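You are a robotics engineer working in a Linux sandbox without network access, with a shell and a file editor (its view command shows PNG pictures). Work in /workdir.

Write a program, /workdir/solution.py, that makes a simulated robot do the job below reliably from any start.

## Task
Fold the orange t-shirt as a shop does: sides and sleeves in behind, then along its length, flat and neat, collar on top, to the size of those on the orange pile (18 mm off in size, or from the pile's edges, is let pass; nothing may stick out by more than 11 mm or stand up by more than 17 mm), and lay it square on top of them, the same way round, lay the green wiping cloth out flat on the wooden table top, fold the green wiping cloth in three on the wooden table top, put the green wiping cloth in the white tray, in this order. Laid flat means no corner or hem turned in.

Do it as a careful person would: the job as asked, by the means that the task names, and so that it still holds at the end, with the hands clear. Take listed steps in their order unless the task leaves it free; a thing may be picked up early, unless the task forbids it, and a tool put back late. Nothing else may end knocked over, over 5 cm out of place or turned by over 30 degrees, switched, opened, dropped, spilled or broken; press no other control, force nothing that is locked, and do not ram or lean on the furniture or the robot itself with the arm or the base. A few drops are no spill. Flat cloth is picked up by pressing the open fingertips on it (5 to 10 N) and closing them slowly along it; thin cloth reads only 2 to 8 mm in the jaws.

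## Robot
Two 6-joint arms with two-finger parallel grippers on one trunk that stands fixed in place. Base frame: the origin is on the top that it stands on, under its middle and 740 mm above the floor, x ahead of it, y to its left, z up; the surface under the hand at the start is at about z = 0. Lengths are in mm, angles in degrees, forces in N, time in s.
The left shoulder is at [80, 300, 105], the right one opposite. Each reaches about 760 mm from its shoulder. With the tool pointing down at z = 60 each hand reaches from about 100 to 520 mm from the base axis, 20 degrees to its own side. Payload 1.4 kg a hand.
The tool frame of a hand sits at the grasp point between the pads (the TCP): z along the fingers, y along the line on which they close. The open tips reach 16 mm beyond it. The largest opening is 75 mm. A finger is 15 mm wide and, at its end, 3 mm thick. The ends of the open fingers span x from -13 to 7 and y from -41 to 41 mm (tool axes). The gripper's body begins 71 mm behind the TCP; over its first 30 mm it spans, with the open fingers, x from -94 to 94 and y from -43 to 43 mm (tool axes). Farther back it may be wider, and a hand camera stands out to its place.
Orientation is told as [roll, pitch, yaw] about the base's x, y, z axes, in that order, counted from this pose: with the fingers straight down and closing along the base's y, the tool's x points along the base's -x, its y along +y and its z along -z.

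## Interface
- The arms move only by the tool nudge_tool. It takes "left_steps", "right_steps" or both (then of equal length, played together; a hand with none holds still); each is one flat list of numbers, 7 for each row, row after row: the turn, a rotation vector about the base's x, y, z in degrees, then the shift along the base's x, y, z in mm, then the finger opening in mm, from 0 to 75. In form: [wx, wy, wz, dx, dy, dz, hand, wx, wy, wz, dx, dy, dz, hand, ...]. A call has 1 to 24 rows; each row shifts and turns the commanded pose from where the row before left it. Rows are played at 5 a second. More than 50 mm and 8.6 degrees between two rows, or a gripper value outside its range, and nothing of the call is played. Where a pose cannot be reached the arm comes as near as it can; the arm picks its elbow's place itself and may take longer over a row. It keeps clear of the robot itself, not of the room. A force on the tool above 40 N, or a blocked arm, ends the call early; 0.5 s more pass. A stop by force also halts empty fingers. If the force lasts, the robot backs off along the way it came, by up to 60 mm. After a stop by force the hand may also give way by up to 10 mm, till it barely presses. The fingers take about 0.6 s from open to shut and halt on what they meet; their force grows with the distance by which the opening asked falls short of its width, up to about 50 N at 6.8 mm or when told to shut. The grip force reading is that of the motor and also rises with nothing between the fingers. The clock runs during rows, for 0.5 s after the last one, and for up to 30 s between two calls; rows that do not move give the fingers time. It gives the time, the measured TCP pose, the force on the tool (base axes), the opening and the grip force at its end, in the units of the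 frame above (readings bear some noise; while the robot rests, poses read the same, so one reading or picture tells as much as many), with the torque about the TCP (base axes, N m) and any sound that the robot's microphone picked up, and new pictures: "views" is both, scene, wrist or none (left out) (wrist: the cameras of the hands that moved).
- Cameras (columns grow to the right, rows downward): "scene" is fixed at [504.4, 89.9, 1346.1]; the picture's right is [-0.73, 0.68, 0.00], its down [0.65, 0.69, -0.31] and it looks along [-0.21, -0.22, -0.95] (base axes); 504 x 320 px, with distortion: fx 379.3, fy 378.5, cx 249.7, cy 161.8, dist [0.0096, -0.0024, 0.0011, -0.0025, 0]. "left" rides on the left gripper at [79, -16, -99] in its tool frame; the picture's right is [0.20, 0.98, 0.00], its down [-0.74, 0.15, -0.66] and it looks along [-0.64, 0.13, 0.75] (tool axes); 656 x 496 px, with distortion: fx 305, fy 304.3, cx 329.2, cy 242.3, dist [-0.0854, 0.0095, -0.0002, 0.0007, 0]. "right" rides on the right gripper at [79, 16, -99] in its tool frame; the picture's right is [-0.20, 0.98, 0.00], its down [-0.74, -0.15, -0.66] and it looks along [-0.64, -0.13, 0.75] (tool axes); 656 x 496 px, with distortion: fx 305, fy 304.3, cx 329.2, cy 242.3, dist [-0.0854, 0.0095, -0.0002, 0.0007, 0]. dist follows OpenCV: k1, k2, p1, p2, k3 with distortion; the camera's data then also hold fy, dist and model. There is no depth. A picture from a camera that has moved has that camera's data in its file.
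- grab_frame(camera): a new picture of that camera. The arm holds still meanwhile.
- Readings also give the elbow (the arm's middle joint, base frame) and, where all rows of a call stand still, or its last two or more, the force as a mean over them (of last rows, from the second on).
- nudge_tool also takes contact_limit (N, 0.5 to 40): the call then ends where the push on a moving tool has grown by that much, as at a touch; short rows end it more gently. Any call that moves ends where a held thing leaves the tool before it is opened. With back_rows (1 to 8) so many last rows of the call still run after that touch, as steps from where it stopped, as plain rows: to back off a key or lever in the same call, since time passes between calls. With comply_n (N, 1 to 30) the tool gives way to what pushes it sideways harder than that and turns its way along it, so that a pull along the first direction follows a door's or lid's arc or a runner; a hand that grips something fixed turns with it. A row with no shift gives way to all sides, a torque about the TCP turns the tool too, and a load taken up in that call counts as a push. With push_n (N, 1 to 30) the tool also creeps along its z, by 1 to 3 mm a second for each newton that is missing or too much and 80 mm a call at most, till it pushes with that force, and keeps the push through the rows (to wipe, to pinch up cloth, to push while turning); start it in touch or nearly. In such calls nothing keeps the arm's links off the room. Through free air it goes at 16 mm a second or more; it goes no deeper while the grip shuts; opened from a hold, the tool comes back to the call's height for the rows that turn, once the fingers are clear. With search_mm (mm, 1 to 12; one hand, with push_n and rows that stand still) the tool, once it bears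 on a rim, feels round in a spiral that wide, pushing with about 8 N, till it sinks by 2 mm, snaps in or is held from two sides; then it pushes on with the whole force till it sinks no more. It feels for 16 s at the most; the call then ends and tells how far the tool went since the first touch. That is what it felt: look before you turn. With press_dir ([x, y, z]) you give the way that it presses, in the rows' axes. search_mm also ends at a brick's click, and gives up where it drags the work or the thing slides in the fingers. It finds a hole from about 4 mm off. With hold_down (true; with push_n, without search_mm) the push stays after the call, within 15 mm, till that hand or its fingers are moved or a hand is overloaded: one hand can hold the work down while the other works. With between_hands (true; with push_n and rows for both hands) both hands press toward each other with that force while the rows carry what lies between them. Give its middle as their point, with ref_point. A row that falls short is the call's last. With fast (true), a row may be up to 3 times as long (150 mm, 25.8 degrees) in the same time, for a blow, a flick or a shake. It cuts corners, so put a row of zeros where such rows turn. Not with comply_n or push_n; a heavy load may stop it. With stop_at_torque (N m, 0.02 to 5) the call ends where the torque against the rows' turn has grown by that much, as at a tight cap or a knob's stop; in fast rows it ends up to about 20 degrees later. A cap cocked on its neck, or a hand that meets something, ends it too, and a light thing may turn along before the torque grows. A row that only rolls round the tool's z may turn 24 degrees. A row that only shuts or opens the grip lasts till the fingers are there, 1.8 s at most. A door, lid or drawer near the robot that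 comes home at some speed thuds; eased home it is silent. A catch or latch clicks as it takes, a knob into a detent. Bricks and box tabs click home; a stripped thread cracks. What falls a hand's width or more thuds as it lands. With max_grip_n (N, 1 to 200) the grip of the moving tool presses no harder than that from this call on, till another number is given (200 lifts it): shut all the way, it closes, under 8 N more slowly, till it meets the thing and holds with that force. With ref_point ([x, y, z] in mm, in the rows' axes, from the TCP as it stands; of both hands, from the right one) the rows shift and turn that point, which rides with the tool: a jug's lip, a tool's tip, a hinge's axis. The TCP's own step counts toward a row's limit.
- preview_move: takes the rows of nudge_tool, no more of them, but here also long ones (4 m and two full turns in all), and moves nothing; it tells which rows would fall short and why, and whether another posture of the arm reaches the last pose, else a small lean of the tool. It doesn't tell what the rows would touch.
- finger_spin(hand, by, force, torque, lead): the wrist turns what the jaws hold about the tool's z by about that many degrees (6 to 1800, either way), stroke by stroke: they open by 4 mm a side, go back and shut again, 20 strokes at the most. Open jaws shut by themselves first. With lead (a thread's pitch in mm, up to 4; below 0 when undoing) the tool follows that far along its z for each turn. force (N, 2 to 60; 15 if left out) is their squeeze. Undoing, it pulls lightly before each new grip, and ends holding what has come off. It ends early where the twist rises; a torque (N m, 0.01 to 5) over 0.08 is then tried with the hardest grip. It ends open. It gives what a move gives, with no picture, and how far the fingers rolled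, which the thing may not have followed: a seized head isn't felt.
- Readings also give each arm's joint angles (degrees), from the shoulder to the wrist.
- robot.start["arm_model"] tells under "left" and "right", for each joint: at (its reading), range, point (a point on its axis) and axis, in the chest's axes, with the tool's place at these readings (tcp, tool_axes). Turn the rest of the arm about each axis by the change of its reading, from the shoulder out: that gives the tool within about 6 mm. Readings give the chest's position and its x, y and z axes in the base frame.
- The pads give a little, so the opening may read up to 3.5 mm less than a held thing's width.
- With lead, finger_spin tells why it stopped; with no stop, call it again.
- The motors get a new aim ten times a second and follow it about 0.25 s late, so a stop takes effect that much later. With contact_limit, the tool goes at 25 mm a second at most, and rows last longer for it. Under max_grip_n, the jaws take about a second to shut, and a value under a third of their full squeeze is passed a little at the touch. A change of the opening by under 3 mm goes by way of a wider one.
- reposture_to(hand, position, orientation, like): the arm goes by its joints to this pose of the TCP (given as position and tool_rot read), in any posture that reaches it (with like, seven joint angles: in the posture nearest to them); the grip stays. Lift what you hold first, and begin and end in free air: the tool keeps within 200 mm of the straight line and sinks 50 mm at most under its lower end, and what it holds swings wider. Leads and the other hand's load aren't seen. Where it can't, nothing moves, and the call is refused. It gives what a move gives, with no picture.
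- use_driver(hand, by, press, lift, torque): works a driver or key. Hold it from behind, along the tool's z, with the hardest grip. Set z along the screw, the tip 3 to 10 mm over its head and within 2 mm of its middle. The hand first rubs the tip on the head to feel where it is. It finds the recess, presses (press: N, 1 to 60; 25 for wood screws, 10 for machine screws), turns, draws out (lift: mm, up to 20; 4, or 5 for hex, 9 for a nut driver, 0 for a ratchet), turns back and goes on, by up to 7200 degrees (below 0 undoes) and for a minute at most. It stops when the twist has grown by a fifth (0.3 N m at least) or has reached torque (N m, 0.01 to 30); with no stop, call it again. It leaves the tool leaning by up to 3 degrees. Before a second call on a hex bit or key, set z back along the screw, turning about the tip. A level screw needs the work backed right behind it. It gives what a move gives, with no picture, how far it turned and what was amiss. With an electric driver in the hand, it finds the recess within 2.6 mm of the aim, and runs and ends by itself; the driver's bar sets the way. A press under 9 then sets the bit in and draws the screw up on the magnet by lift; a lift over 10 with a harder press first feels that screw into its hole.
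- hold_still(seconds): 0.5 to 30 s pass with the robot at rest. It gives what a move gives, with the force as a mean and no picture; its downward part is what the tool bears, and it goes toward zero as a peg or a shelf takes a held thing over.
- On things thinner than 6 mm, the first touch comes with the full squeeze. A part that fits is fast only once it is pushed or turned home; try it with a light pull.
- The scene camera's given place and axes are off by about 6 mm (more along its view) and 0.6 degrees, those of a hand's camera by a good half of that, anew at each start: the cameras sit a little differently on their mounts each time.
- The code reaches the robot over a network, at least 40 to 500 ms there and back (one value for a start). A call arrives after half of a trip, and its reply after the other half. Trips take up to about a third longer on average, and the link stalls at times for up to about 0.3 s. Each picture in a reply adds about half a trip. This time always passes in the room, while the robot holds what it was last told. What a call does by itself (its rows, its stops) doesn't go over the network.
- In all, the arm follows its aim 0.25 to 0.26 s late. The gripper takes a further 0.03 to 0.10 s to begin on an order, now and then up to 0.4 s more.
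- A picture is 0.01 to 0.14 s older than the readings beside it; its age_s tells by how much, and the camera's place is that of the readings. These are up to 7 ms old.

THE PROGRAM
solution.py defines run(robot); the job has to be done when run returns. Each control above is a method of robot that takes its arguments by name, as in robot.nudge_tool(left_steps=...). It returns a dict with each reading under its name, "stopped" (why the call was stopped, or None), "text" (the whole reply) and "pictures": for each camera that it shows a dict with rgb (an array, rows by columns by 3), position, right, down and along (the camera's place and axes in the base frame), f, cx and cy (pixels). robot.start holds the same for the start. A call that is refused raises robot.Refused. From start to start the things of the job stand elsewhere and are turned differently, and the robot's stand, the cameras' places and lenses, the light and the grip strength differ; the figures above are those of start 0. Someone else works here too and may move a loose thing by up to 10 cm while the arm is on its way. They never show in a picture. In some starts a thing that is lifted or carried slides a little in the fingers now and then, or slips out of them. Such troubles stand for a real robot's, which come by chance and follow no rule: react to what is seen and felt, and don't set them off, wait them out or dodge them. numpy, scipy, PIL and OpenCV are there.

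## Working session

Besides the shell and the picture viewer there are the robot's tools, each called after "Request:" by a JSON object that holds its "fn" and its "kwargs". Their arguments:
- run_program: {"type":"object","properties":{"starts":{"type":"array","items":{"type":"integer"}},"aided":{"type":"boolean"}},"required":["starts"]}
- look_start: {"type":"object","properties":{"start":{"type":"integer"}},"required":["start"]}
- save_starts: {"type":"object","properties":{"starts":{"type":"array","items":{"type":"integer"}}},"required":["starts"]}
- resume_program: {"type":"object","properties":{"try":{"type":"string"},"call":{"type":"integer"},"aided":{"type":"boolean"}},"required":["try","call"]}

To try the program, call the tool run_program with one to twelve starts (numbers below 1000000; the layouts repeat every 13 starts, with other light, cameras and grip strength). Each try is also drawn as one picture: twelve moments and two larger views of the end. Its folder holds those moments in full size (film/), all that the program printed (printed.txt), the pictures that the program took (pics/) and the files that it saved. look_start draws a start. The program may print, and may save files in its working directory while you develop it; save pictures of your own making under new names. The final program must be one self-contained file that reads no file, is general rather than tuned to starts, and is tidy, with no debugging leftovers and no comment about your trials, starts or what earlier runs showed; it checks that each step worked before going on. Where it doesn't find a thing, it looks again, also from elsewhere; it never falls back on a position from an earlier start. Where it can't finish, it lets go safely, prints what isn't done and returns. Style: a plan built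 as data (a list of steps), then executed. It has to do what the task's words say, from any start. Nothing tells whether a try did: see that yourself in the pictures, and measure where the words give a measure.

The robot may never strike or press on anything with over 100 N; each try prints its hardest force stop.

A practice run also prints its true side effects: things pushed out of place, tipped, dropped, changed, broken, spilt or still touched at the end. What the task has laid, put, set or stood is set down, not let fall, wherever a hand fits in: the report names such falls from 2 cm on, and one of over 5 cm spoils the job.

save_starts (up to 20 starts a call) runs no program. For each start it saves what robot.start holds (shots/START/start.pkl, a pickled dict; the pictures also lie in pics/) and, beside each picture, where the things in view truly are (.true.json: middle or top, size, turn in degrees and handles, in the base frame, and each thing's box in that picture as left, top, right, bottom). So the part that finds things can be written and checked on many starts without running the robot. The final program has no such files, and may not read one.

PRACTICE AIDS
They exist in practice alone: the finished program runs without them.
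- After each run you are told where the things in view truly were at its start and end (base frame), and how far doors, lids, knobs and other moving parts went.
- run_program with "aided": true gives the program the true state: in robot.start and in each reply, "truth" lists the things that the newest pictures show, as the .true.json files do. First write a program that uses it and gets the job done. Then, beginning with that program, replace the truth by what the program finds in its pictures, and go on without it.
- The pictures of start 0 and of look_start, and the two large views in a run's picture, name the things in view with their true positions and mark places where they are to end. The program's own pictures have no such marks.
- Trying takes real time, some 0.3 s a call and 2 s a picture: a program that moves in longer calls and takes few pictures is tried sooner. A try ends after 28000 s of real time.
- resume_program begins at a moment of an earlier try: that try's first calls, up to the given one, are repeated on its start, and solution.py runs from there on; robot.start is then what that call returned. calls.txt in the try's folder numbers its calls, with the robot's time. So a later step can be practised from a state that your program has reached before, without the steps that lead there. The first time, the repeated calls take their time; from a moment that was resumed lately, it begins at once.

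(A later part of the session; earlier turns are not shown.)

```bash
cd /workdir; cat src/d_see.py src/e_hand.py
```

```text
# ------------------------------------------------------------------ seeing

TABLE = Grid((-80, 820), (-820, 480), 2.0)
CLOTH_Z = 3.0
FINGER = [(x, y, z) for z, xs, ys in ((16, (4, -10), (0, 3)), (-55, (16, -42), (0, 26)), (-72, (16, -42), (0, 26)))
          for x in xs for y in ys]
GRIPPER_BODY = [(x, y, z) for x in (-40, 15) for y in (-52, 52) for z in (-72, -100)]


class Picture(Camera):
    """A camera's picture with its colours sorted: a score above zero means cloth of that colour."""

    def __init__(self, picture):
        super().__init__(picture)
        smooth = cv2.GaussianBlur(self.rgb.astype(np.float32), (0, 0), 0.6)
        logs = np.log(smooth + 6)
        self.bright = smooth.max(axis=2)
        self.red, self.yellow = logs[..., 0] - logs[..., 1], logs[..., 1] - logs[..., 2]
        warm = self.red[(self.bright > 70) & (self.yellow > 0.2) & (self.red > 0.05)]
        split = 0.38
        for _ in range(4):
            low, high = warm[warm < split], warm[warm >= split]
            if min(len(low), len(high)) > 500:
                split = float(np.clip((np.median(low) + np.median(high)) / 2, 0.32, 0.44))
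        lit = np.percentile(self.bright[self.yellow > 0.2], 70) if len(warm) else 150
        split = split + 0.28 * np.maximum(1 - self.bright / lit, 0)
        self.wood = (self.red > -0.2) & (self.red < split) & (self.yellow > 0.1) & (self.bright > 35)
        tone = np.median((self.red + self.yellow)[self.wood & (self.yellow > 0.22)]) if self.wood.any() else 0.5
        white = np.minimum(np.minimum(0.6 * tone - self.red - self.yellow, self.red + 0.2), self.bright / 80 - 1)
        orange = np.minimum(self.red - split, self.yellow - 0.25)
        enclosed = cv2.morphologyEx(cv2.morphologyEx((orange > 0).astype(np.uint8), cv2.MORPH_OPEN, disc(1)), cv2.MORPH_CLOSE, disc(12))
        printed = ndimage.binary_fill_holes(enclosed) & (cv2.dilate((white > -0.2 * tone).astype(np.uint8), disc(3)) > 0)
        self.score = {"orange": np.where(printed, np.maximum(orange, 0.1), orange), "green": -0.2 - self.red, "white": white}
        self.hidden = np.zeros(self.wood.shape, np.uint8)

    def hide_gripper(self, pose):
        """Marks what the fingers and the gripper's body cover in a hand camera's picture."""
        parts = [[(x, sign * (pose.opening / 2 + y), z) for x, y, z in FINGER] for sign in (1, -1)] + [GRIPPER_BODY]
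        for part in parts:
            pixels = self.project(pose.tcp + np.array(part) @ pose.tool.T)
            cv2.fillConvexPoly(self.hidden, cv2.convexHull(pixels[pixels[:, 0] > -5000].astype(np.int32)), 1)
        self.hidden = cv2.dilate(self.hidden, disc(14))

    def hide_arm(self, skeleton):
        radii = 55 * self.focal[0] / np.linalg.norm(skeleton - self.position, axis=1)
        for pixel, radius in zip(self.project(skeleton), radii):
            cv2.circle(self.hidden, (int(pixel[0]), int(pixel[1])), int(radius), 1, -1)

    def mapped(self, mask, level):
        """A mask of the picture on the table map, without what the robot hides."""
        return TABLE.draw(self, (mask & (self.hidden == 0)).astype(np.uint8), level, cv2.INTER_NEAREST) > 0

    def patches(self, colour, level, least_area, within=True):
        """The areas of that colour on the table map, largest first."""
        mask = ((TABLE.draw(self, self.score[colour], level) > 0) & within).astype(np.uint8)
        labels, _ = ndimage.label(cv2.morphologyEx(mask, cv2.MORPH_OPEN, disc(1)))
        areas = np.bincount(labels.ravel())[1:] * TABLE.cell ** 2
        return [Patch(labels == k + 1, colour, level) for k in np.argsort(-areas) if areas[k] >= least_area]

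    def edge_pixels(self, colour):
        """Pixels where cloth of that colour borders on bare wood."""
        cloth = cv2.morphologyEx((self.score[colour] > 0).astype(np.uint8), cv2.MORPH_OPEN, disc(2))
        wood = cv2.morphologyEx((self.wood & (cloth == 0)).astype(np.uint8), cv2.MORPH_OPEN, disc(2))
        dark = cv2.dilate(((self.bright < 40) & (self.red < 0.45) & (cloth == 0)).astype(np.uint8), disc(5))
        rim = (cloth > cv2.erode(cloth, disc(1))) & (cv2.dilate(wood, disc(3)) > 0) & (dark == 0) & (self.hidden == 0)
        rows, cols = np.nonzero(rim)
        return np.column_stack([cols, rows]).astype(float)


def disc(radius):
    return cv2.getStructuringElement(cv2.MORPH_ELLIPSE, (2 * radius + 1, 2 * radius + 1))


class Patch:
    """A connected area on the table map."""

    pose = doubt = np.zeros(0)

    def __init__(self, mask, colour, level, grid=TABLE):
        self.mask, self.colour, self.level, self.grid = ndimage.binary_fill_holes(mask), colour, level, grid
        rows, cols = np.nonzero(self.mask)
        self.points = grid.to_base(np.column_stack([cols, rows]))
        self.area = len(rows) * grid.cell ** 2
        self.centre = self.points.mean(axis=0)
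        inside = self.mask.astype(np.uint8)
        contour = max(cv2.findContours(inside, cv2.RETR_EXTERNAL, cv2.CHAIN_APPROX_NONE)[0], key=len)
        self.outline = grid.to_base(contour[:, 0])
        inner, outer = (cv2.distanceTransform(m, cv2.DIST_L2, cv2.DIST_MASK_PRECISE) for m in (inside, 1 - inside))
        self.field = cv2.GaussianBlur(np.where(self.mask, 0.5 - inner, outer - 0.5).astype(float), (0, 0), 1.0) * grid.cell

    def outermost(self, heading):
        reach = self.outline @ along(heading)
        return self.outline[reach > reach.max() - 2].mean(axis=0)

    def distance(self, xy, eye=None, pose=None):
        """How far points lie outside the patch; below zero inside."""
        cells = self.grid.to_cells(np.reshape(xy, (-1, 2)))
        return ndimage.map_coordinates(self.field, [cells[:, 1], cells[:, 0]], order=1, mode="nearest")


class Frame:
    """A place and a heading on the table: u runs along the heading, v to its left."""

    def __init__(self, origin, heading):
        self.origin, self.heading = np.array(origin, float), wrap(heading)
        self.axes = np.array([along(heading), along(heading + 90)])

    def local(self, xy):
        return (np.asarray(xy) - self.origin) @ self.axes.T

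    def place(self, u, v):
        return self.origin + np.array([u, v]) @ self.axes


def fit_line(points):
    """Offset and slope of v over u through the points, heeding outliers little."""
    u, v = np.asarray(points, float).T
    weights = np.ones(len(u))
    for _ in range(6):
        slope, offset = np.polyfit(u, v, 1, w=weights)
        weights = 1 / np.sqrt(1 + ((v - offset - slope * u) / 3) ** 2)
    return offset, slope


def box_frame(patch, heading):
    """The middle and axis of a roughly oblong patch, within 45 degrees of `heading`, its length and its width."""
    centre, _, angle = cv2.minAreaRect(patch.outline.astype(np.float32))
    frame = Frame(centre, heading + wrap(angle - heading, 90))
    for _ in range(2):
        local = frame.local(patch.outline)
        low, high = local[:, 0].min(), local[:, 0].max()
        inset = min(35, (high - low) / 4)
        sides = local[(local[:, 0] > low + inset) & (local[:, 0] < high - inset)]
        middle = (sides[:, 1].min() + sides[:, 1].max()) / 2
        left, right = fit_line(sides[sides[:, 1] > middle]), fit_line(sides[sides[:, 1] < middle])
        frame = Frame(frame.place((low + high) / 2, (left[0] + right[0]) / 2),
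                      frame.heading + math.degrees((left[1] + right[1]) / 2))
    return frame, np.ptp(frame.local(patch.outline)[:, 0]), left[0] - right[0]


class Block:
    """An upright prism on the table whose outline is known and whose pose (x, y, heading) is sought."""

    doubt = np.array([25.0, 25.0, 8.0])

    def __init__(self, colour, half_outline, foot, level):
        half = np.array(half_outline, float)
        self.colour, self.foot, self.level = colour, foot, level
        self.shape, self.pose = np.vstack([half, half[::-1] * [1, -1]]), None
        self.length, self.width = np.ptp(self.shape, axis=0)

    @property
    def frame(self):
        return Frame(self.pose[:2], self.pose[2])

    def distance(self, xy, eye, pose):
        """How far points on the top's level lie outside the prism as it looks from the eye."""
        frame = Frame(pose[:2], pose[2])
        eye_xy = frame.local(eye[:2])
        foot = eye_xy + (self.shape - eye_xy) * (eye[2] - self.level) / (eye[2] - self.foot)
        sides = spatial.ConvexHull(np.vstack([self.shape, foot])).equations
        return (frame.local(xy) @ sides[:, :2].T + sides[:, 2]).max(axis=1)

    def search(self, inside, outside, headings):
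        """Takes the pose that best agrees with two masks of the table map; gives the share of it that was seen."""
        evidence = (inside.astype(np.float32) - outside)[::2, ::2]
        reach = int(np.linalg.norm(self.shape, axis=1).max() / (2 * TABLE.cell)) + 10
        best = -math.inf
        for heading in headings:
            cells = reach - (self.shape @ Frame((0, 0), heading).axes)[:, ::-1] / (2 * TABLE.cell)
            body = cv2.fillPoly(np.zeros((2 * reach + 1,) * 2, np.uint8), [np.round(cells).astype(np.int32)], 1)
            ring = cv2.dilate(body, disc(4)) - body
            votes = cv2.filter2D(evidence, -1, body - 0.5 * ring.astype(np.float32), borderType=cv2.BORDER_CONSTANT)
            row, col = np.unravel_index(np.argmax(votes), votes.shape)
            if votes[row, col] / body.sum() > best:
                best, self.pose = votes[row, col] / body.sum(), np.array([*TABLE.to_base([2 * col, 2 * row]), heading])
        return best


class Sighting:
    """The edges of one colour in a picture, as rays from a camera whose pose is only roughly known.

    A hand camera's error is a shift, which takes the hand's readings to the map, and a turn in the tool's axes about its tip.
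    """

    def __init__(self, picture, colour, hand=None, shift=(0, 0), spread=0.0, sag=0.0, skew=(0, 0, 0)):
        pixels = picture.edge_pixels(colour)
        self.rays = picture.rays(pixels) if len(pixels) else np.zeros((0, 3))
        self.position, self.spread, self.fit = picture.position, spread, 0.0
        self.pivot, self.axes = (picture.position, np.eye(3)) if hand is None else (hand.tip, hand.tool)
        self.error = np.array([*shift, -sag, *skew], float)
        self.doubt = np.full(6, 1e-3) if hand is None else np.array([spread, spread, 3.0, 1.7, 1.7, 3.0])

    @property
    def shift(self):
        return self.error[:2]

    def cast(self, level, error=None, chosen=slice(None)):
        """Where the rays meet a level, and the eye that they come from."""
        error = self.error if error is None else error
        spin = Rotation.from_rotvec(self.axes @ error[3:], degrees=True).as_matrix()
        eye, rays = self.pivot + error[:3] + spin @ (self.position - self.pivot), self.rays[chosen] @ spin.T
        return (eye + rays * ((level - eye[2]) / np.minimum(rays[:, 2:], -0.05)))[:, :2], eye


def align(thing, sightings):
    """Fits sightings to a patch or a block; a block's pose is fitted with them. Sets each one's share that fits."""
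    parts = []
    for sighting in sightings:
        points, eye = sighting.cast(thing.level)
        if len(points) >= 30:
            by_hand = sighting.spread > 0
            far = np.linalg.norm(points - sighting.pivot[:2], axis=1) * by_hand
            gate = 25 + 1.5 * sighting.spread + 0.1 * far
            chosen = np.nonzero((far < 260) & (np.abs(thing.distance(points, eye, thing.pose)) < gate))[0]
            if len(chosen) >= 30:
                chosen = chosen[::max(1, len(chosen) // 300)]
                parts.append((sighting, chosen, 1.5 + far[chosen] / 100 + 1.5 * (not by_hand)))
    if not parts:
        return

    def gaps(values, k):
        sighting, chosen, noise = parts[k]
        return thing.distance(*sighting.cast(thing.level, values[6 * k:6 * k + 6], chosen), values[6 * len(parts):]) / noise

    def misfit(values, reach):
        every = [gaps(values, k) for k in range(len(parts))]
        softened = [math.sqrt(40 / len(e)) * np.sign(e) * reach * np.sqrt(np.log1p((e / reach) ** 2)) for e in every]
        return np.concatenate(softened + [(values - prior) / doubt])

    values = prior = np.concatenate([part[0].error for part in parts] + [thing.pose])
    doubt = np.concatenate([part[0].doubt for part in parts] + [thing.doubt])
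    for reach in (8.0, 3.0, 1.5):
        values = optimize.least_squares(misfit, values, x_scale=doubt, max_nfev=20, args=(reach,)).x
    for k, (sighting, _, _) in enumerate(parts):
        sighting.error, sighting.fit = values[6 * k:6 * k + 6], float(np.mean(np.abs(gaps(values, k)) < 2))
    thing.pose = values[6 * len(parts):]


def shirt_frame(patch):
    """The mirror axis of a spread shirt, from the top of its shoulders toward its hem, and its misfit."""
    outline = patch.outline[::3]

    def misfit(v):
        frame = Frame(patch.centre + v[1] * along(v[0] + 90), v[0])
        return patch.distance(frame.origin + (frame.local(outline) * [1, -1]) @ frame.axes)

    start = min(np.arange(0, 180, 3.0), key=lambda heading: np.abs(misfit([heading, 0])).mean())
    fit = optimize.least_squares(misfit, [start, 0.0], loss="soft_l1", f_scale=3).x
    frame = Frame(patch.centre + fit[1] * along(fit[0] + 90), fit[0])
    local = frame.local(patch.outline)
    if local[np.argmax(np.abs(local[:, 1])), 0] > 0:
        frame = Frame(frame.origin, frame.heading + 180)
    top = frame.local(patch.outline)[:, 0].min()
    return Frame(frame.place(top, 0), frame.heading), float(np.abs(misfit(fit)).mean())


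def cuff_of(patch, frame, sign):
    """The outer tip and the lower corner of the sleeve on the side `sign` of the frame; None if it is not spread out."""
    local = frame.local(patch.outline) * [1, sign]
    body = np.median([side_of(patch, frame, u, sign) for u in np.linspace(0.6, 0.9, 7) * local[:, 0].max()])
    if local[:, 1].max() < max(body + 55, 225):
        return None
    sleeve = local[local[:, 1] > body + 20]
    tip, corner = sleeve[np.argmax(sleeve[:, 1])], sleeve[np.argmax(sleeve @ [1, 0.4])]
    return frame.place(*(tip * [1, sign])), frame.place(*(corner * [1, sign]))


def side_of(patch, frame, u, sign):
    """How far the patch reaches from the frame's axis at u, on the side `sign`."""
    local = frame.local(patch.outline)
    return (local[np.abs(local[:, 0] - u) < 8, 1] * sign).max(initial=-100)


# ---------------------------------------------------------------- handling

HOVER = 42.0
HELD = 0.6
HANDED = {"left": 1, "right": -1}
FREE_TABLE = np.array([380.0, -230.0])


class Setback(Exception):
    """A step did not work out; it may be tried again."""


def check(condition, otherwise):
    if not condition:
        raise Setback(otherwise)


def ease(t):
    return (1 - math.cos(math.pi * t)) / 2


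def seek(rig, finder, what, parking=PARKED):
    """What `finder` makes of the first view in which it finds the thing."""
    for picture in rig.views(parking):
        found = finder(picture)
        if found is not None:
            return found
        log("not found", what)  #dev
< truncated lines 305-312 >
...te(points):
        local = frame.local(points)
        near = local[(np.abs(local[:, 1]) < 14) & (np.abs(local[:, 0]) < 30), 0]
        return frame.place(np.median(near), 0) if len(near) >= 5 else None
    return locate


def by_corner(xy, normal, toward, back):
    """Finds the point of that edge that lies `back` short of the corner in the direction `toward`."""
    def locate(points):
        edge = on_edge(xy - 12 * along(toward), normal)(points)
        if edge is None:
            return None
        end = on_edge(edge - 24 * along(normal) + (back + 12) * along(toward), toward)(points)
        return edge + (12 if end is None else (end - edge) @ along(toward) - back) * along(toward)
    return locate


def at_tip(xy, normal, inset):
    """Finds the point `inset` inside the outermost one toward `normal` near a point."""
    def locate(points):
        near = points[np.linalg.norm(points - xy, axis=1) < 42]
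        reach = near @ along(normal)
        return near[reach > reach.max() - 2].mean(axis=0) - inset * along(normal) if len(near) >= 12 else None
    return locate


class Grip:
    """A pinch: the inner finger rests `bite` inside an edge point, and the outer one comes to it from `outside` that point.

    The hand rolls by up to `scoop` so that the outer finger stays on the table while the inner one is `thickness` above it.
    It presses down with `force`, and inward with `lead` against the outer finger's friction. A hold reads `least` or more.
    """

    def __init__(self, edge, normal, bite, heading, locate=None, outside=8.0, thickness=4.0, scoop=15.0, lean=0,
                 force=6.0, lead=0.0, least=HELD):
        self.edge, self.normal, self.bite, self.heading = np.array(edge), normal, bite, heading
        self.locate, self.outside = locate or on_edge(edge, normal), outside
        self.thickness, self.scoop, self.lean = thickness, scoop, lean
        self.force, self.lead, self.least = force, lead, least
        self.pose = self.shift = None

    @property
    def span(self):
        return min((self.bite + self.outside) / abs(along(self.heading + 90) @ along(self.normal)), 74)

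    @property
    def jaws(self):
        """Where the jaws meet, on the map."""
        return self.edge - self.bite * along(self.normal)


def sight(rig, side, colour):
    hand = rig.read(side)
    return Sighting(rig.look(side), colour, hand, *rig.offsets.at(side, hand.tip), 0.6 * rig.contact(side, hand.tip), rig.droop(hand))


def learn(rig, side, sighting):
    """Keeps what a sighting tells of the map, unless it fits badly or is so far off that the thing must have moved."""
    expected, doubt = rig.offsets.at(side, sighting.pivot)
    log("reg", side, sighting.pivot, "pred", expected, round(doubt), sighting.error, round(sighting.fit, 2))  #dev
    if sighting.fit > 0.6 and np.linalg.norm(sighting.shift - expected) < 3 * doubt:
        rig.offsets.add(side, sighting.pivot[:2] + sighting.shift, sighting.shift)


def carry(rig, paths, **options):
    """Moves hands that hold cloth, and makes sure that they still do."""
    stop = rig.move(paths, **options)
    show(rig, "carry", paths)  #dev
    check(stop is None, stop)
    check(all(rig.read(side).opening > HELD for side in paths), "the cloth slipped from the fingers")


def settle(rig, goals, speed=80.0):
    """Corrects the hands once for what their readings lag behind the goals."""
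    lag = {side: np.clip(rig.read(side).tip - goal.tip, -15, 15) * [1, 1, 0] for side, goal in goals.items()}
    if max(np.linalg.norm(v) for v in lag.values()) > 3:
        rig.move({side: [rig.aim[side].shifted(-lag[side])] for side in goals}, speed=speed)
        show(rig, "settled", goals)  #dev


def pinching_tool(rig, side, grip, rolls=range(0, 46, 5)):
    """The steepest axes with which a hand reaches a grip, its outer finger no higher than its inner one, and their margin."""
    arm, xy = rig.arms[side], rig.offsets.to_arm(side, grip.jaws)
    inward = -np.sign(along(grip.heading + 90) @ along(grip.normal))
    best, most = None, -math.inf
    for lean, roll in sorted(((lean, roll) for lean in range(grip.lean, 46, 3) for roll in rolls), key=lambda tilt: math.hypot(*tilt)):
        tool, shut = (tool_axes(grip.heading, lean, inward * angle) for angle in (roll, max(roll, grip.scoop)))
        room = min(min(margin, 119 - abs(q[5])) for q, margin in (arm.solve(at_height(xy, HOVER + 8), tool), arm.solve(at_height(xy, 5), shut)))
        if room > most:
            room = min(room, rig.headroom(side, Pose(at_height(xy, 0), shut)) - 3)
        if room > most:
            best, most = tool, room
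        if most > 5:
            break
    return best, most


def pinch(rig, patch, grips, sure=True):
    """Takes hold of a cloth with one hand or both; a hand that catches too little tries again, deeper and rolled otherwise."""
    for thicker in (3, -5, None):
        close_on(rig, patch, grips, sure)
        grips = {side: grip for side, grip in grips.items() if rig.read(side).opening < (grip.least if thicker else HELD)}
        if not grips:
            return
        log("MISS", list(grips))  #dev
        let_go(rig, {side: grip.normal for side, grip in grips.items()}, 22, 8)
        for grip in grips.values():
            grip.bite, grip.thickness = grip.bite + 4, max(grip.thickness + (thicker or 0), 0)
    raise Setback("the fingers shut on nothing")


def close_on(rig, patch, grips, sure):
    """Looks at each grip's place from close by, presses and shuts the fingers there, and leaves that pose in the grip."""
    for side, grip in grips.items():
        grip.shift = rig.offsets.at(side, grip.jaws)[0]
    tools = {side: pinching_tool(rig, side, grip)[0] for side, grip in grips.items()}

    def pose(side, share=0.0, height=0.0):
        grip, tool = grips[side], tools[side]
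        opening, sign = grip.span * (1 - share), np.sign(tool[:2, 1] @ along(grip.normal))
        roll = min(math.degrees(math.asin(min(grip.thickness / max(opening, 1), 1))), grip.scoop)
        tool = turn(np.cross(UP, sign * tool[:, 1]), max(roll + math.degrees(math.asin(sign * tool[2, 1])), 0)) @ tool
        outer = sign * tool[:, 1]
        xy = grip.jaws - grip.shift + opening * outer[:2]
        return Pose(at_height(xy, rig.contact(side, xy) + height) - outer * opening / 2, tool, opening)

    def pressed(side, share, effort=1.0):
        grip = grips[side]
        lead = -grip.lead * min(4 * share, 1) * along(grip.normal)
        return rig.pressing(side, pose(side, share).shifted(-lag[side]), effort * grip.force, lead)

    stop = rig.travel({side: pose(side, 0, HOVER) for side in grips})
    show(rig, "above", grips)  #dev
    check(stop is None, stop)
    for side, grip in grips.items():
        sighting = sight(rig, side, patch.colour)
        align(patch, [sighting])
        if sure:
            learn(rig, side, sighting)
        edge = grip.locate(sighting.cast(patch.level)[0])
        log("edge", side, grip.edge, edge, "head", round(grip.heading), "tool", tools[side][:, 2].round(2).tolist(), "normal", round(grip.normal), "fit", round(sighting.fit, 2))  #dev
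        check(edge is not None or sighting.fit > 0.6 or not sure, "the cloth is not where it was seen")
        grip.edge, grip.shift = grip.edge if edge is None else edge, sighting.shift
    rig.move({side: [pose(side, 0, 26), pose(side, 0, 14)] for side in grips})
    lag = {side: np.clip(rig.read(side).tip - rig.aim[side].tip, -12, 12) * [1, 1, 0] for side in grips}
    rig.move({side: [pressed(side, 0, 0), pressed(side, 0, 0.8)] for side in grips})
    show(rig, "press", grips); [wrist(rig, s, "press") for s in grips if SEE]  #dev
    shares = np.linspace(0, 1, math.ceil(min(grip.span for grip in grips.values()) / 6) + 1)[1:]
    rig.move({side: [pressed(side, share) for share in shares] for side in grips}, speed=400)
    show(rig, "shut", grips); [wrist(rig, s, "shut") for s in grips if SEE]  #dev
    for side, grip in grips.items():
        grip.pose = pose(side, 1)
    rig.move({side: [grip.pose.shifted(8 * UP)] for side, grip in grips.items()})
    show(rig, "held", grips)  #dev


def let_go(rig, ways, opening=22.0, slide=30.0):
    """Opens each hand, its lower finger staying put, and draws it away: first level toward the heading given, then up."""
    def path(side):
        start, way = rig.aim[side], at_height(along(ways[side]), 0)
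        rise = abs(start.tool[2, 1]) * opening / 2
        return [start.shifted(way + rise * UP, opening), start.shifted(slide * way + (rise + 2) * UP, opening),
                start.shifted((slide + 6) * way + 55 * UP, opening)]

    if rig.move({side: path(side) for side in ways}, grip_speed=60, speed=120):
        rig.move({side: path(side) for side in ways}, grip_speed=60, speed=120)
    show(rig, "free", ways)  #dev


def put_down(rig):
    """Lowers whatever the hands hold to the free part of the table, lets go, and raises the hands."""
    shut = [side for side in SIDES if rig.aim[side].opening < 5]
    holding = [side for side in shut if rig.read(side).opening > HELD]
    if holding:
        middle = np.mean([rig.aim[side].tip for side in shut], axis=0)
        way = FREE_TABLE - middle[:2] if middle[1] > -60 else np.zeros(2)
        if way.any():
            for shift in (0 * way, way):
                rig.move({side: [rig.tilted(side, rig.aim[side].tip[:2] + shift, 340, rig.aim[side].tool)] for side in shut})
        rig.move({side: [rig.tilted(side, rig.aim[side].tip[:2], 20, rig.aim[side].tool)] for side in holding})
        let_go(rig, {side: 90 * HANDED[side] for side in holding})
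    low = [side for side in SIDES if rig.aim[side].tip[2] < 120]
    if low:
        rig.move({side: [rig.tilted(side, rig.aim[side].tip[:2], 125, rig.aim[side].tool, 22)] for side in low})


def slide(rig, routes, spin=0.0):
    """Presses shut fingertips on a cloth and draws it over the table, each hand along its route of map points."""
    paths = {}
    for side, route in routes.items():
        route = [rig.offsets.to_arm(side, xy) for xy in route]
        route = route[:1] + [b + 11 * unit(b - a) for a, b in zip(route, route[1:])]
        spots = route[:1] + [xy for a, b in zip(route, route[1:]) for xy in np.linspace(a, b, 6)[1:]]
        close = min(np.linalg.norm(xy - rig.arms[side].base[:2]) for xy in route) < 195
        heading = rig.arms[side].outward(np.mean(route, axis=0)) + 80 * close
        poses = [rig.pose(side, xy, rig.contact(side, xy), heading + spin * k / (len(spots) - 1), 0) for k, xy in enumerate(spots)]
        paths[side] = [poses[0].shifted(50 * UP), poses[0]] + [rig.pressing(side, pose, 5.0) for pose in poses] + [poses[-1].shifted(50 * UP)]
    stop = rig.travel({side: path[0] for side, path in paths.items()})
    stop = stop or rig.move({side: path[1:] for side, path in paths.items()}, speed=120)
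    show(rig, "slid", routes)  #dev
    check(stop is None, stop)


def held_tool(side, heading, spin=0.0, tilt=0.0):
    """A hand on a side edge, turned about the upright by `spin` and leaning outward by `tilt`."""
    return turn(at_height(along(heading), 0), -HANDED[side] * tilt) @ tool_axes(heading + spin)


class Berth:
    """Where a folded cloth is to lie: on a block at the height `top`. The grippers' bodies keep above the height `rim`.

    `tool` gives a hand's axes for the cloth's heading.
    """

    def __init__(self, block, top, rim, tool, offset=(0.0, 0.0)):
        self.block, self.top, self.rim, self.tool = block, top, rim, tool
        self.offset, self.shifts = offset, {}

    def pose(self, rig, side, u, v, z, opening=0):
        xy = self.block.frame.place(u + self.offset[0], v + self.offset[1])
        shift = rig.offsets.at(side, xy)[0] + self.shifts.get(side, 0)
        return rig.tilted(side, xy - shift, self.top + z + rig.contact(side, xy), self.tool(side, self.block.frame.heading), opening)

    def survey(self, rig, u, v):
        """Each hand looks at the block from just above the place where it will let go."""
        goals = {side: self.pose(rig, side, u, sign * v, self.rim - self.top + 22, 8) for side, sign in HANDED.items()}
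        stop = rig.travel({side: rig.tilted(side, goal.tip[:2] + [-60, -40], goal.tip[2] + 70, goal.tool, 8) for side, goal in goals.items()})
        stop = stop or rig.travel(goals)
        show(rig, "survey")  #dev
        check(stop is None, stop)
        sightings = {side: sight(rig, side, self.block.colour) for side in SIDES}
        before = self.block.pose
        align(self.block, list(sightings.values()))
        log("block", before, self.block.pose, [t for t in rig.reply.get("truth", []) if t["name"].startswith(("folded", "white"))][:1])  #dev
        for side, sighting in sightings.items():
            learn(rig, side, sighting)
        for side, sighting in sightings.items():
            self.shifts[side] = (sighting.shift - rig.offsets.at(side, sighting.pivot[:2] + sighting.shift)[0]) * (sighting.fit > 0.4)
        rig.travel({side: rig.pose(side, xy, 150, -30 * HANDED[side], 70) for side, xy in (("left", (400, -40)), ("right", (420, -270)))})
        check(max(sighting.fit for sighting in sightings.values()) > 0.4 and np.linalg.norm((self.block.pose - before)[:2]) < 45,
              "the place for the cloth is not where it was seen")


def hand_over(rig, grips, frame, length, berth, drag, drop, tension=3.0):
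    """Lifts a folded cloth by one end till it hangs, sets its free end on the berth's near side and draws it out from there."""
    end = np.sign(frame.local(grips["left"].jaws)[0])
    local = {side: frame.local(grip.jaws) * [end, 1] + [0, tension * HANDED[side]] for side, grip in grips.items()}
    hang = length / 2 + np.mean([at[0] for at in local.values()])
    log("jaws", local, "hang", round(hang))  #dev

    def lifted(side, share, z):
        start = grips[side].pose
        tool = start.toward(Pose(start.tip, berth.tool(side, frame.heading), 0), share).tool
        return rig.tilted(side, start.tip[:2] + [-end * 0.6 * hang * share ** 2, tension * HANDED[side]] @ frame.axes, z, tool, 0)

    def laid(side, short, z):
        return berth.pose(rig, side, local[side][0] - short, local[side][1], z)

    carry(rig, {side: [lifted(side, share, 15 + share * hang) for share in (0.25, 0.5, 0.75, 1)]
                + [lifted(side, 1, berth.rim + hang + 30)] for side in grips}, speed=170)
    snap(rig, "hang"); [wrist(rig, s, "hang") for s in grips]  #dev
    rig.obstacles[berth.block] = berth.rim
    carry(rig, {side: [laid(side, hang + drag, hang + berth.rim - berth.top + 22)] for side in grips}, speed=200)
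    path = [(hang + drag, hang + 14), *np.linspace((hang + drag - 12, hang - 6), (34, drop + 16), 6), (12, drop + 4), (0, drop)]
    carry(rig, {side: [laid(side, short, z) for short, z in path] for side in grips}, speed=130)
    settle(rig, {side: laid(side, 0, drop) for side in grips})
    snap(rig, "laid", z=berth.top); [wrist(rig, s, "laid") for s in grips]  #dev
```

```bash
cd /workdir; cat src/f_shirt.py src/h_plan.py src/e13.py
```

```text
# --------------------------------------------------------------- the shirt

PILE_OUTLINE = ((122, 88), (100, 96), (50, 103), (-10, 107), (-75, 108), (-102, 98), (-120, 84))
PILE_TOP, PACKET_THICKNESS = 41.0, 24.0
STRIP_Z, PACKET_Z = 7.0, 10.0
HALF_WIDTH = 99.0


class Job:
    """What is known so far about the things on the table."""

    def __init__(self):
        self.pile = Block("orange", PILE_OUTLINE, 6.0, 33.0)
        self.shirt_at = self.axis = self.green_at = self.tray = None
        self.stacked = False


def find_shirt(rig, job, level):
    """The shirt's patch on the table map; the pile is found along with it."""
    pile = job.pile

    def shirt_in(picture):
        eye = picture.position
        above = eye[:2] + (TABLE.points().reshape(-1, 2) - eye[:2]) * (eye[2] - pile.level) / (eye[2] - level)
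        clear = pile.pose is None or pile.distance(above, eye, pile.pose).reshape(TABLE.shape) > 5
        found = picture.patches("orange", level, 100000 if job.shirt_at is None else 30000, clear)
        near = [patch for patch in found if job.shirt_at is None or np.linalg.norm(patch.centre - job.shirt_at) < 200]
        return near[0] if near else None

    def pile_in(picture):
        inside = picture.mapped(picture.score["orange"] > 0, pile.level) & (shirt.field > 12)
        before = pile.pose
        if pile.search(inside, picture.mapped(picture.wood, pile.level) & ~inside, np.arange(-42, 43, 3)) < 0.25:
            pile.pose = before
            return None
        align(pile, [Sighting(picture, "orange")])
        return pile

    shirt = seek(rig, shirt_in, "the shirt")
    job.shirt_at = shirt.centre
    rig.obstacles[seek(rig, pile_in, "the pile")] = PILE_TOP
    return shirt


def find_axis(rig, job, sign):
    """The shirt, and its axis: from its symmetry while it is spread, later from its folded left edge if that has moved."""
    shirt = find_shirt(rig, job, CLOTH_Z)
    axis, misfit = shirt_frame(shirt) if sign > 0 else (job.axis, 0)
    if sign < 0:
        top = axis.local(shirt.outline)[:, 0].min()
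        offset, slope = fit_line([(u, side_of(shirt, axis, top + u, 1) - HALF_WIDTH - 4) for u in np.linspace(70, 440, 12)])
        if max(abs(top), abs(offset), abs(offset + 480 * slope)) > 22:
            axis = Frame(axis.place(top, offset), axis.heading + math.degrees(slope))
    if job.axis is None or misfit < 3.5 and (sign < 0 or cuff_of(shirt, axis, sign)):
        job.axis = axis
    return shirt, job.axis


def side_is_in(rig, job, sign):
    shirt, axis = find_axis(rig, job, sign)
    log("side", sign, axis.origin, round(axis.heading, 1), profile(shirt, axis))  #dev
    return (axis.local(shirt.outline)[:, 1] * sign).max() < HALF_WIDTH + 26


def fold_edge(rig, line, sign):
    """Offset and slope of a side fold's edge from its line, outward; None if the arm hides too much of it."""
    picture = rig.look("scene")
    local = line.local(picture.on_level(picture.edge_pixels("orange"), STRIP_Z)) * [1, sign]
    local = local[(local[:, 0] > 60) & (local[:, 0] < 470) & (np.abs(local[:, 1] - 8) < 38)]
    if len(local) < 18 or np.ptp(local[:, 0]) < 160:
        return None
    offset, slope = fit_line(local)
    return offset + 2, slope


def fold_side(rig, job, sign, drop):
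    """Takes a sleeve by its cuff, or else what sticks out most, and lays it over in a low arc, which draws the side along."""
    (shirt, axis), side, short = find_axis(rig, job, sign), "right", 18.0
    cuff, normal = cuff_of(shirt, axis, sign), axis.heading + 90 * sign
    edge = np.mean(cuff, axis=0) if cuff else shirt.outermost(normal)
    if cuff:
        normal = heading_of(cuff[1] - cuff[0]) + 90 * sign
    grip = Grip(edge, normal, 28, wrap(normal + 90, 180), outside=12, thickness=3, scoop=10)
    pinch(rig, shirt, {side: grip})

    line = Frame(axis.place(0, sign * HALF_WIDTH), axis.heading)
    u, v = line.local(grip.jaws)
    start, z = grip.pose.tip[:2], grip.pose.tip[2]
    end, inward = rig.offsets.to_arm(side, line.place(u, -sign * max(sign * v - short, 20))), -sign * line.axes[1]
    heading = wrap(2 * line.heading - grip.heading)

    def pose(xy, height, share=1.0):
        tool = tool_axes(grip.heading + wrap(heading - grip.heading) * share, 0, sign * 25 * min(1, 1.5 * share))
        return rig.tilted(side, xy, z + height, tool, 0)

    carry(rig, {side: [pose(start + (end - start) * ease(t), 10 + (drop - 3) * t + 0.38 * abs(v) * math.sin(math.pi * t), ease(t))
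                       for t in np.linspace(0.1, 1, 10)]})
    for gain in (0.8, 1.0):
        edge = fold_edge(rig, line, sign)
        log("fold edge", edge)  #dev
        if edge is None:
            end = end + inward * short * (gain < 1)
            break
        offset, slope = edge
        end = end + inward * np.clip(2 * gain * (offset + slope * u), -4, 45) - line.axes[0] * np.clip(1.6 * slope * abs(v), -20, 20)
        carry(rig, {side: [pose(end, drop + 7 * (gain < 1))]}, speed=80)
    rig.move({side: [pose(end, drop)]}, speed=80)
    let_go(rig, {side: heading - 90 * sign}, 20, 55)


def find_strip(rig, job):
    """The shirt with both sides in, its length and its width. The job's axis then runs from its collar to its hem."""
    strip = find_shirt(rig, job, STRIP_Z)
    frame, length, width = box_frame(strip, job.axis.heading)
    check(length > 420 and width < 2 * HALF_WIDTH + 45, "the shirt does not lie in a strip")
    job.axis = Frame(frame.place(-length / 2, 0), frame.heading)
    return strip, length, width


def strip_reach(rig, axis, length, width):
    """How near a strip's shoulder lies to the right arm, and how far its hem from the left one."""
    return (np.linalg.norm(axis.place(42, -width / 2 + 10) - rig.arms["right"].base[:2]),
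            np.linalg.norm(axis.place(length - 45, width / 2 - 10) - rig.arms["left"].base[:2]))


def strip_in_reach(rig, job):
    strip, length, width = find_strip(rig, job)
    near, far = strip_reach(rig, job.axis, length, width)
    log("strip", job.axis.origin, round(job.axis.heading, 1), round(length), round(width), "near", round(near), "far", round(far), profile(strip, job.axis))  #dev
    return near > 187 and far < 690


def swing_strip(rig, job):
    """Slides the hem end of the strip to the left, as far as the pile lets it, till both hands reach both of its ends."""
    _, length, width = find_strip(rig, job)
    pivot, pile = job.axis.place(0.15 * length, 0), job.pile
    for heading in np.arange(0, 24.0):
        goal = Frame(pivot - 0.15 * length * along(heading), heading)
        while strip_reach(rig, goal, length, width)[0] < 208:
            goal = Frame(goal.place(3, 0), heading)
        edge = np.array([goal.place(u, width / 2) for u in np.linspace(0, length, 12)])
        if pile.distance(edge, at_height(pile.pose, 1000), pile.pose).min() < 45 or strip_reach(rig, goal, length, width)[1] < 645:
            break
    spot = (0.75 * length, width / 2 - 25)
    slide(rig, {"right": [job.axis.place(*spot), goal.place(*spot)]}, goal.heading - job.axis.heading)
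    job.shirt_at = goal.place(length / 2, 0)


def hem_ahead(rig, side, frame, u, v):
    """How far beyond u a hand's camera sees the hem, by that hand's own readings; None if it does not see it."""
    sighting = sight(rig, side, "orange")
    local = (frame.local(sighting.cast(STRIP_Z)[0] - sighting.shift) - [u, v]) * [1, HANDED[side]]
    near = local[(np.abs(local[:, 0]) < 30) & (local[:, 1] > -70) & (local[:, 1] < 8), 0]
    return float(np.median(near)) if len(near) >= 25 else None


def fold_length(rig, job, spin=75.0, bite=20, beyond=-2.0, thickness=6.0, back=30, wider=4.0, release=(30, 30)):
    """Both hands take the shoulders and lay them on the hem."""
    strip, length, _ = find_strip(rig, job)
    frame, grips = job.axis, {}
    for side, sign in HANDED.items():
        normal, edge = frame.heading + 90 * sign, frame.place(back, sign * side_of(strip, frame, back + 16, sign))
        grips[side] = Grip(edge, normal, bite, frame.heading, by_corner(edge, normal, frame.heading + 180, back),
                           outside=10, thickness=thickness, force=5.0, lead=2.0 * (side == "left"))
    pinch(rig, strip, grips)
    local = {side: frame.local(grip.jaws) for side, grip in grips.items()}
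    middle = (side_of(strip, frame, length - 40, 1) - side_of(strip, frame, length - 40, -1)) / 2
    log("jaws", local, middle)  #dev
    hems = {side: rig.offsets.to_arm(side, frame.place(length, middle / 2 + local[side][1] + sign * wider)) for side, sign in HANDED.items()}

    def pose(side, t):
        start, end = grips[side].pose.tip, hems[side] + (beyond - local[side][0]) * frame.axes[0]
        z = start[2] + 10 + 16 * t + 80 * max(math.sin(math.pi * t), 0) ** 0.7
        lean = 30 * min(1, 4 * t) * (1 if side == "right" else min(1, 2.5 * (1 - t)))
        tool = held_tool(side, frame.heading, HANDED[side] * spin * min(1, 2 * t), lean)
        return rig.tilted(side, start[:2] + (end - start[:2]) * ease(t), z, tool, 0)

    carry(rig, {side: [pose(side, t) for t in np.linspace(0, 0.74, 11)[1:]] for side in SIDES}, speed=190)
    seen = {side: hem_ahead(rig, side, frame, *frame.local(hems[side])) for side in SIDES}
    log("hem", seen)  #dev
    known = [gap for gap in seen.values() if gap is not None] or [0.0]
    for side, gap in seen.items():
        hems[side] += (np.mean(known) if gap is None else gap) * frame.axes[0]
    carry(rig, {side: [pose(side, t) for t in np.linspace(0.74, 1, 5)[1:]] for side in SIDES}, speed=150)
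    settle(rig, {side: pose(side, 1) for side in SIDES})
    let_go(rig, {"left": frame.heading, "right": frame.heading - 45}, *release)
    [wrist(rig, s, "landed") for s in SIDES]  #dev
    job.shirt_at = frame.place(0.75 * length, 0)


def find_packet(rig, job):
    """The shirt folded in half, its middle with the heading from fold to collar, its length and its width."""
    packet = find_shirt(rig, job, PACKET_Z)
    frame, length, width = box_frame(packet, job.axis.heading)
    log("packet", frame.origin, round(frame.heading, 1), round(length), round(width), round(packet.area / length / width, 2))  #dev
    check(abs(length - job.pile.length) < 45 and abs(width - job.pile.width) < 40, "the shirt is not folded to the pile's size")
    return packet, frame, length, width


def is_halved(rig, job):
    return bool(find_packet(rig, job))


def is_turned(rig, job):
    return abs(wrap(find_packet(rig, job)[1].heading - 190)) < 28


def turn_round(rig, job, bite=32, final=384.0):
    """Tows the packet by its fold through a half circle, so that its collar end comes to face the robot."""
    (packet, frame, length, _), side, radius = find_packet(rig, job), "right", 170.0
    first = 180 + wrap(frame.heading - 90) + 90
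    edge = on_edge(frame.place(-length / 2, 0), first)(packet.outline)
    check(edge is not None, "the packet has no straight fold")
    grip = Grip(edge, first, bite, first - 268, force=5.0)
    pinch(rig, packet, {side: grip})
    axle, goal = grip.pose.tip[:2] - radius * along(first), np.array([378.0, min(-200.0, job.pile.pose[1] - 325)])
    course = heading_of(goal - axle) % 360
    if first > 240 or np.linalg.norm(goal - axle) < 60:
        course = first
    stations = [(axle, a) for a in np.linspace(first, course, 3)]
    stations += [(axle + (goal - axle) * t, course) for t in np.linspace(0.2, 1, 5)]
    stations += [(goal, a) for a in np.linspace(course, final, 14)[1:]]
    try:
        carry(rig, {side: [rig.tilted(side, centre + radius * along(a), grip.pose.tip[2] + 10, tool_axes(a - 268), 0)
                           for centre, a in stations]}, speed=200)
    finally:
        hand = rig.read(side)
        job.axis = Frame(hand.tip[:2], heading_of(hand.tool[:, 1]) - 10)
        job.shirt_at = job.axis.place(90, 0)
    let_go(rig, {side: final}, 30, 12)


def stack(rig, job, angle=(60, 85), inset=20, bite=14, thickness=8, scoop=20, lead=2.0, spin=(0, -50), tilt=12, drag=15, drop=16, tension=3,
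          release=(32, 25), offset=(0, 0)):
    """Both hands lift the packet by the corners of its fold and draw it out on the pile."""
    packet, frame, length, width = find_packet(rig, job)
    frame, grips = Frame(frame.origin, frame.heading + 180), {}

    def tool(side, heading):
        return held_tool(side, heading, spin[side == "right"], tilt * (side == "left"))

    berth = Berth(job.pile, PILE_TOP, PILE_TOP + PACKET_THICKNESS / 2, tool, offset)
    berth.survey(rig, 95, 80)
    for side, sign in HANDED.items():
        diagonal, normal = frame.heading + 45 * sign, frame.heading + angle[side == "right"] * sign
        corner = packet.outermost(diagonal)
        grips[side] = Grip(corner - inset * along(diagonal), normal, bite, normal - 90 * sign, at_tip(corner, diagonal, inset),
                           outside=inset + 10, thickness=thickness, scoop=scoop, lead=lead, least=2.0)
    pinch(rig, packet, grips)
    hand_over(rig, grips, frame, length, berth, drag, drop, tension)
    let_go(rig, {"left": job.pile.frame.heading + 75, "right": job.pile.frame.heading - 100}, *release)
    job.stacked = True
    inspect_pile(rig, job)  #dev


def is_stacked(rig, job):
    """Whether the shirt was laid on the pile, and nothing orange lies beside that."""
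    if not job.stacked:
        return False
    pile = Block("orange", PILE_OUTLINE, 6.0, PILE_TOP + 0.7 * PACKET_THICKNESS)

    def spread(picture):
        found = [patch for patch in picture.patches("orange", pile.level, 3000) if np.linalg.norm(patch.centre - job.pile.pose[:2]) < 600]
        return max((pile.distance(patch.outline, picture.position, job.pile.pose).max() for patch in found), default=None)

    beyond = seek(rig, spread, "the pile")
    log("beyond the pile", round(beyond))  #dev
    return beyond < 40


# ---------------------------------------------------------------- the plan

class Step(NamedTuple):
    """What is to be reached, how, how to see that it is, and whether the next step can undo it."""

    aim: str
    act: Callable
    done: Callable
    tries: int = 3
    fragile: bool = False


PLAN = [
    Step("fold the shirt's left side in", partial(fold_side, sign=1, drop=15), partial(side_is_in, sign=1)),
    Step("fold the shirt's right side in", partial(fold_side, sign=-1, drop=22), partial(side_is_in, sign=-1)),
    Step("bring the shirt within reach of both hands", swing_strip, strip_in_reach, 4, True),
    Step("fold the shirt along its length", fold_length, is_halved),
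    Step("turn the shirt the same way round as the pile", turn_round, is_turned),
    Step("lay the shirt on the pile", stack, is_stacked),
    Step("lay the green cloth out flat", lay_flat, partial(lies_in_thirds, thirds=3), 12, True),
    Step("fold the first third of the green cloth", partial(fold_third, thirds=3), partial(lies_in_thirds, thirds=2), 5, True),
    Step("fold the green cloth in three", partial(fold_third, thirds=2), partial(lies_in_thirds, thirds=1), 5, True),
    Step("put the green cloth in the tray", into_tray, is_in_tray, 4),
]


def holds(step, rig, job):
    try:
        return step.done(rig, job)
    except Setback as trouble:
        log("not done:", step.aim, trouble)  #dev
        return False


def execute(plan, rig, job):
    """Works through the steps, going back to one that has come undone. Gives those that are not done."""
    index, tries = 0, [0] * len(plan)
    while index < len(plan):
        step = plan[index]
        if holds(step, rig, job):
            index += 1
        elif index and plan[index - 1].fragile and not holds(plan[index - 1], rig, job):
            index -= 1
        elif tries[index] == step.tries:
            break
        else:
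            tries[index] += 1
            log("STEP", step.aim, "call", rig.robot.n, "t", rig.reply["clock"])  #dev
            try:
                step.act(rig, job)
            except (Setback, rig.robot.Refused) as trouble:
                print(f"Setback in the step '{step.aim}': {trouble}")
                log("SETBACK", trouble)  #dev
                put_down(rig)
    return plan[index:]


def run(robot):
    rig = Rig(robot)
    left_over = execute(PLAN, rig, Job())
    put_down(rig)
    rig.park()
    print("Not done: " + "; ".join(step.aim for step in left_over) if left_over else "All steps are done.")

def vary(plan,name,**kw):
    return [s._replace(act=partial(s.act,**kw)) if getattr(s.act,'func',s.act).__name__==name else s for s in plan]
def run(robot):
    global SEE
    rig=begin(robot); n=which(robot); job=Job()
    V={0:dict(angle=(60,60),spin=(-30,-45)),1:dict(angle=(85,85),spin=(0,-45)),2:dict(angle=(85,100),spin=(0,-55),inset=18),3:dict(angle=(45,45),spin=(-45,-45)),
       4:dict(angle=(60,85),spin=(0,-50),tilt=25),5:dict(angle=(85,85),inset=22,bite=12,spin=(20,-55),thickness=11),6:dict(angle=(25,25),spin=(-45,-30)),
       7:dict(angle=(60,85),bite=8,spin=(-30,-50),drop=10),8:dict(angle=(45,60),bite=20,spin=(-45,-25),drag=25),9:dict(angle=(70,70),thickness=5,scoop=12,lead=0,spin=(-20,-20)),
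       10:dict(angle=(45,70),bite=8,inset=18,spin=(-20,-50),release=(45,10)),11:dict(angle=(85,100),thickness=12,scoop=28,spin=(0,-50),drop=24,release=(24,40))}
    plan=vary(PLAN,'stack',**V[n%12]); log('VARIANT',V[n%12])
    left=execute(plan[:6],rig,job); log('LEFT',[s.aim for s in left]); put_down(rig)
    if left and not job.stacked: dump(rig)
    PHASE[0]='green'; plan[6]=plan[6]._replace(tries=4)
    left=execute([s._replace(tries=min(s.tries,4 if k==0 else 2)) for k,s in enumerate(plan[6:])],rig,job); log('LEFT',[s.aim for s in left]); put_down(rig); rig.park()
```

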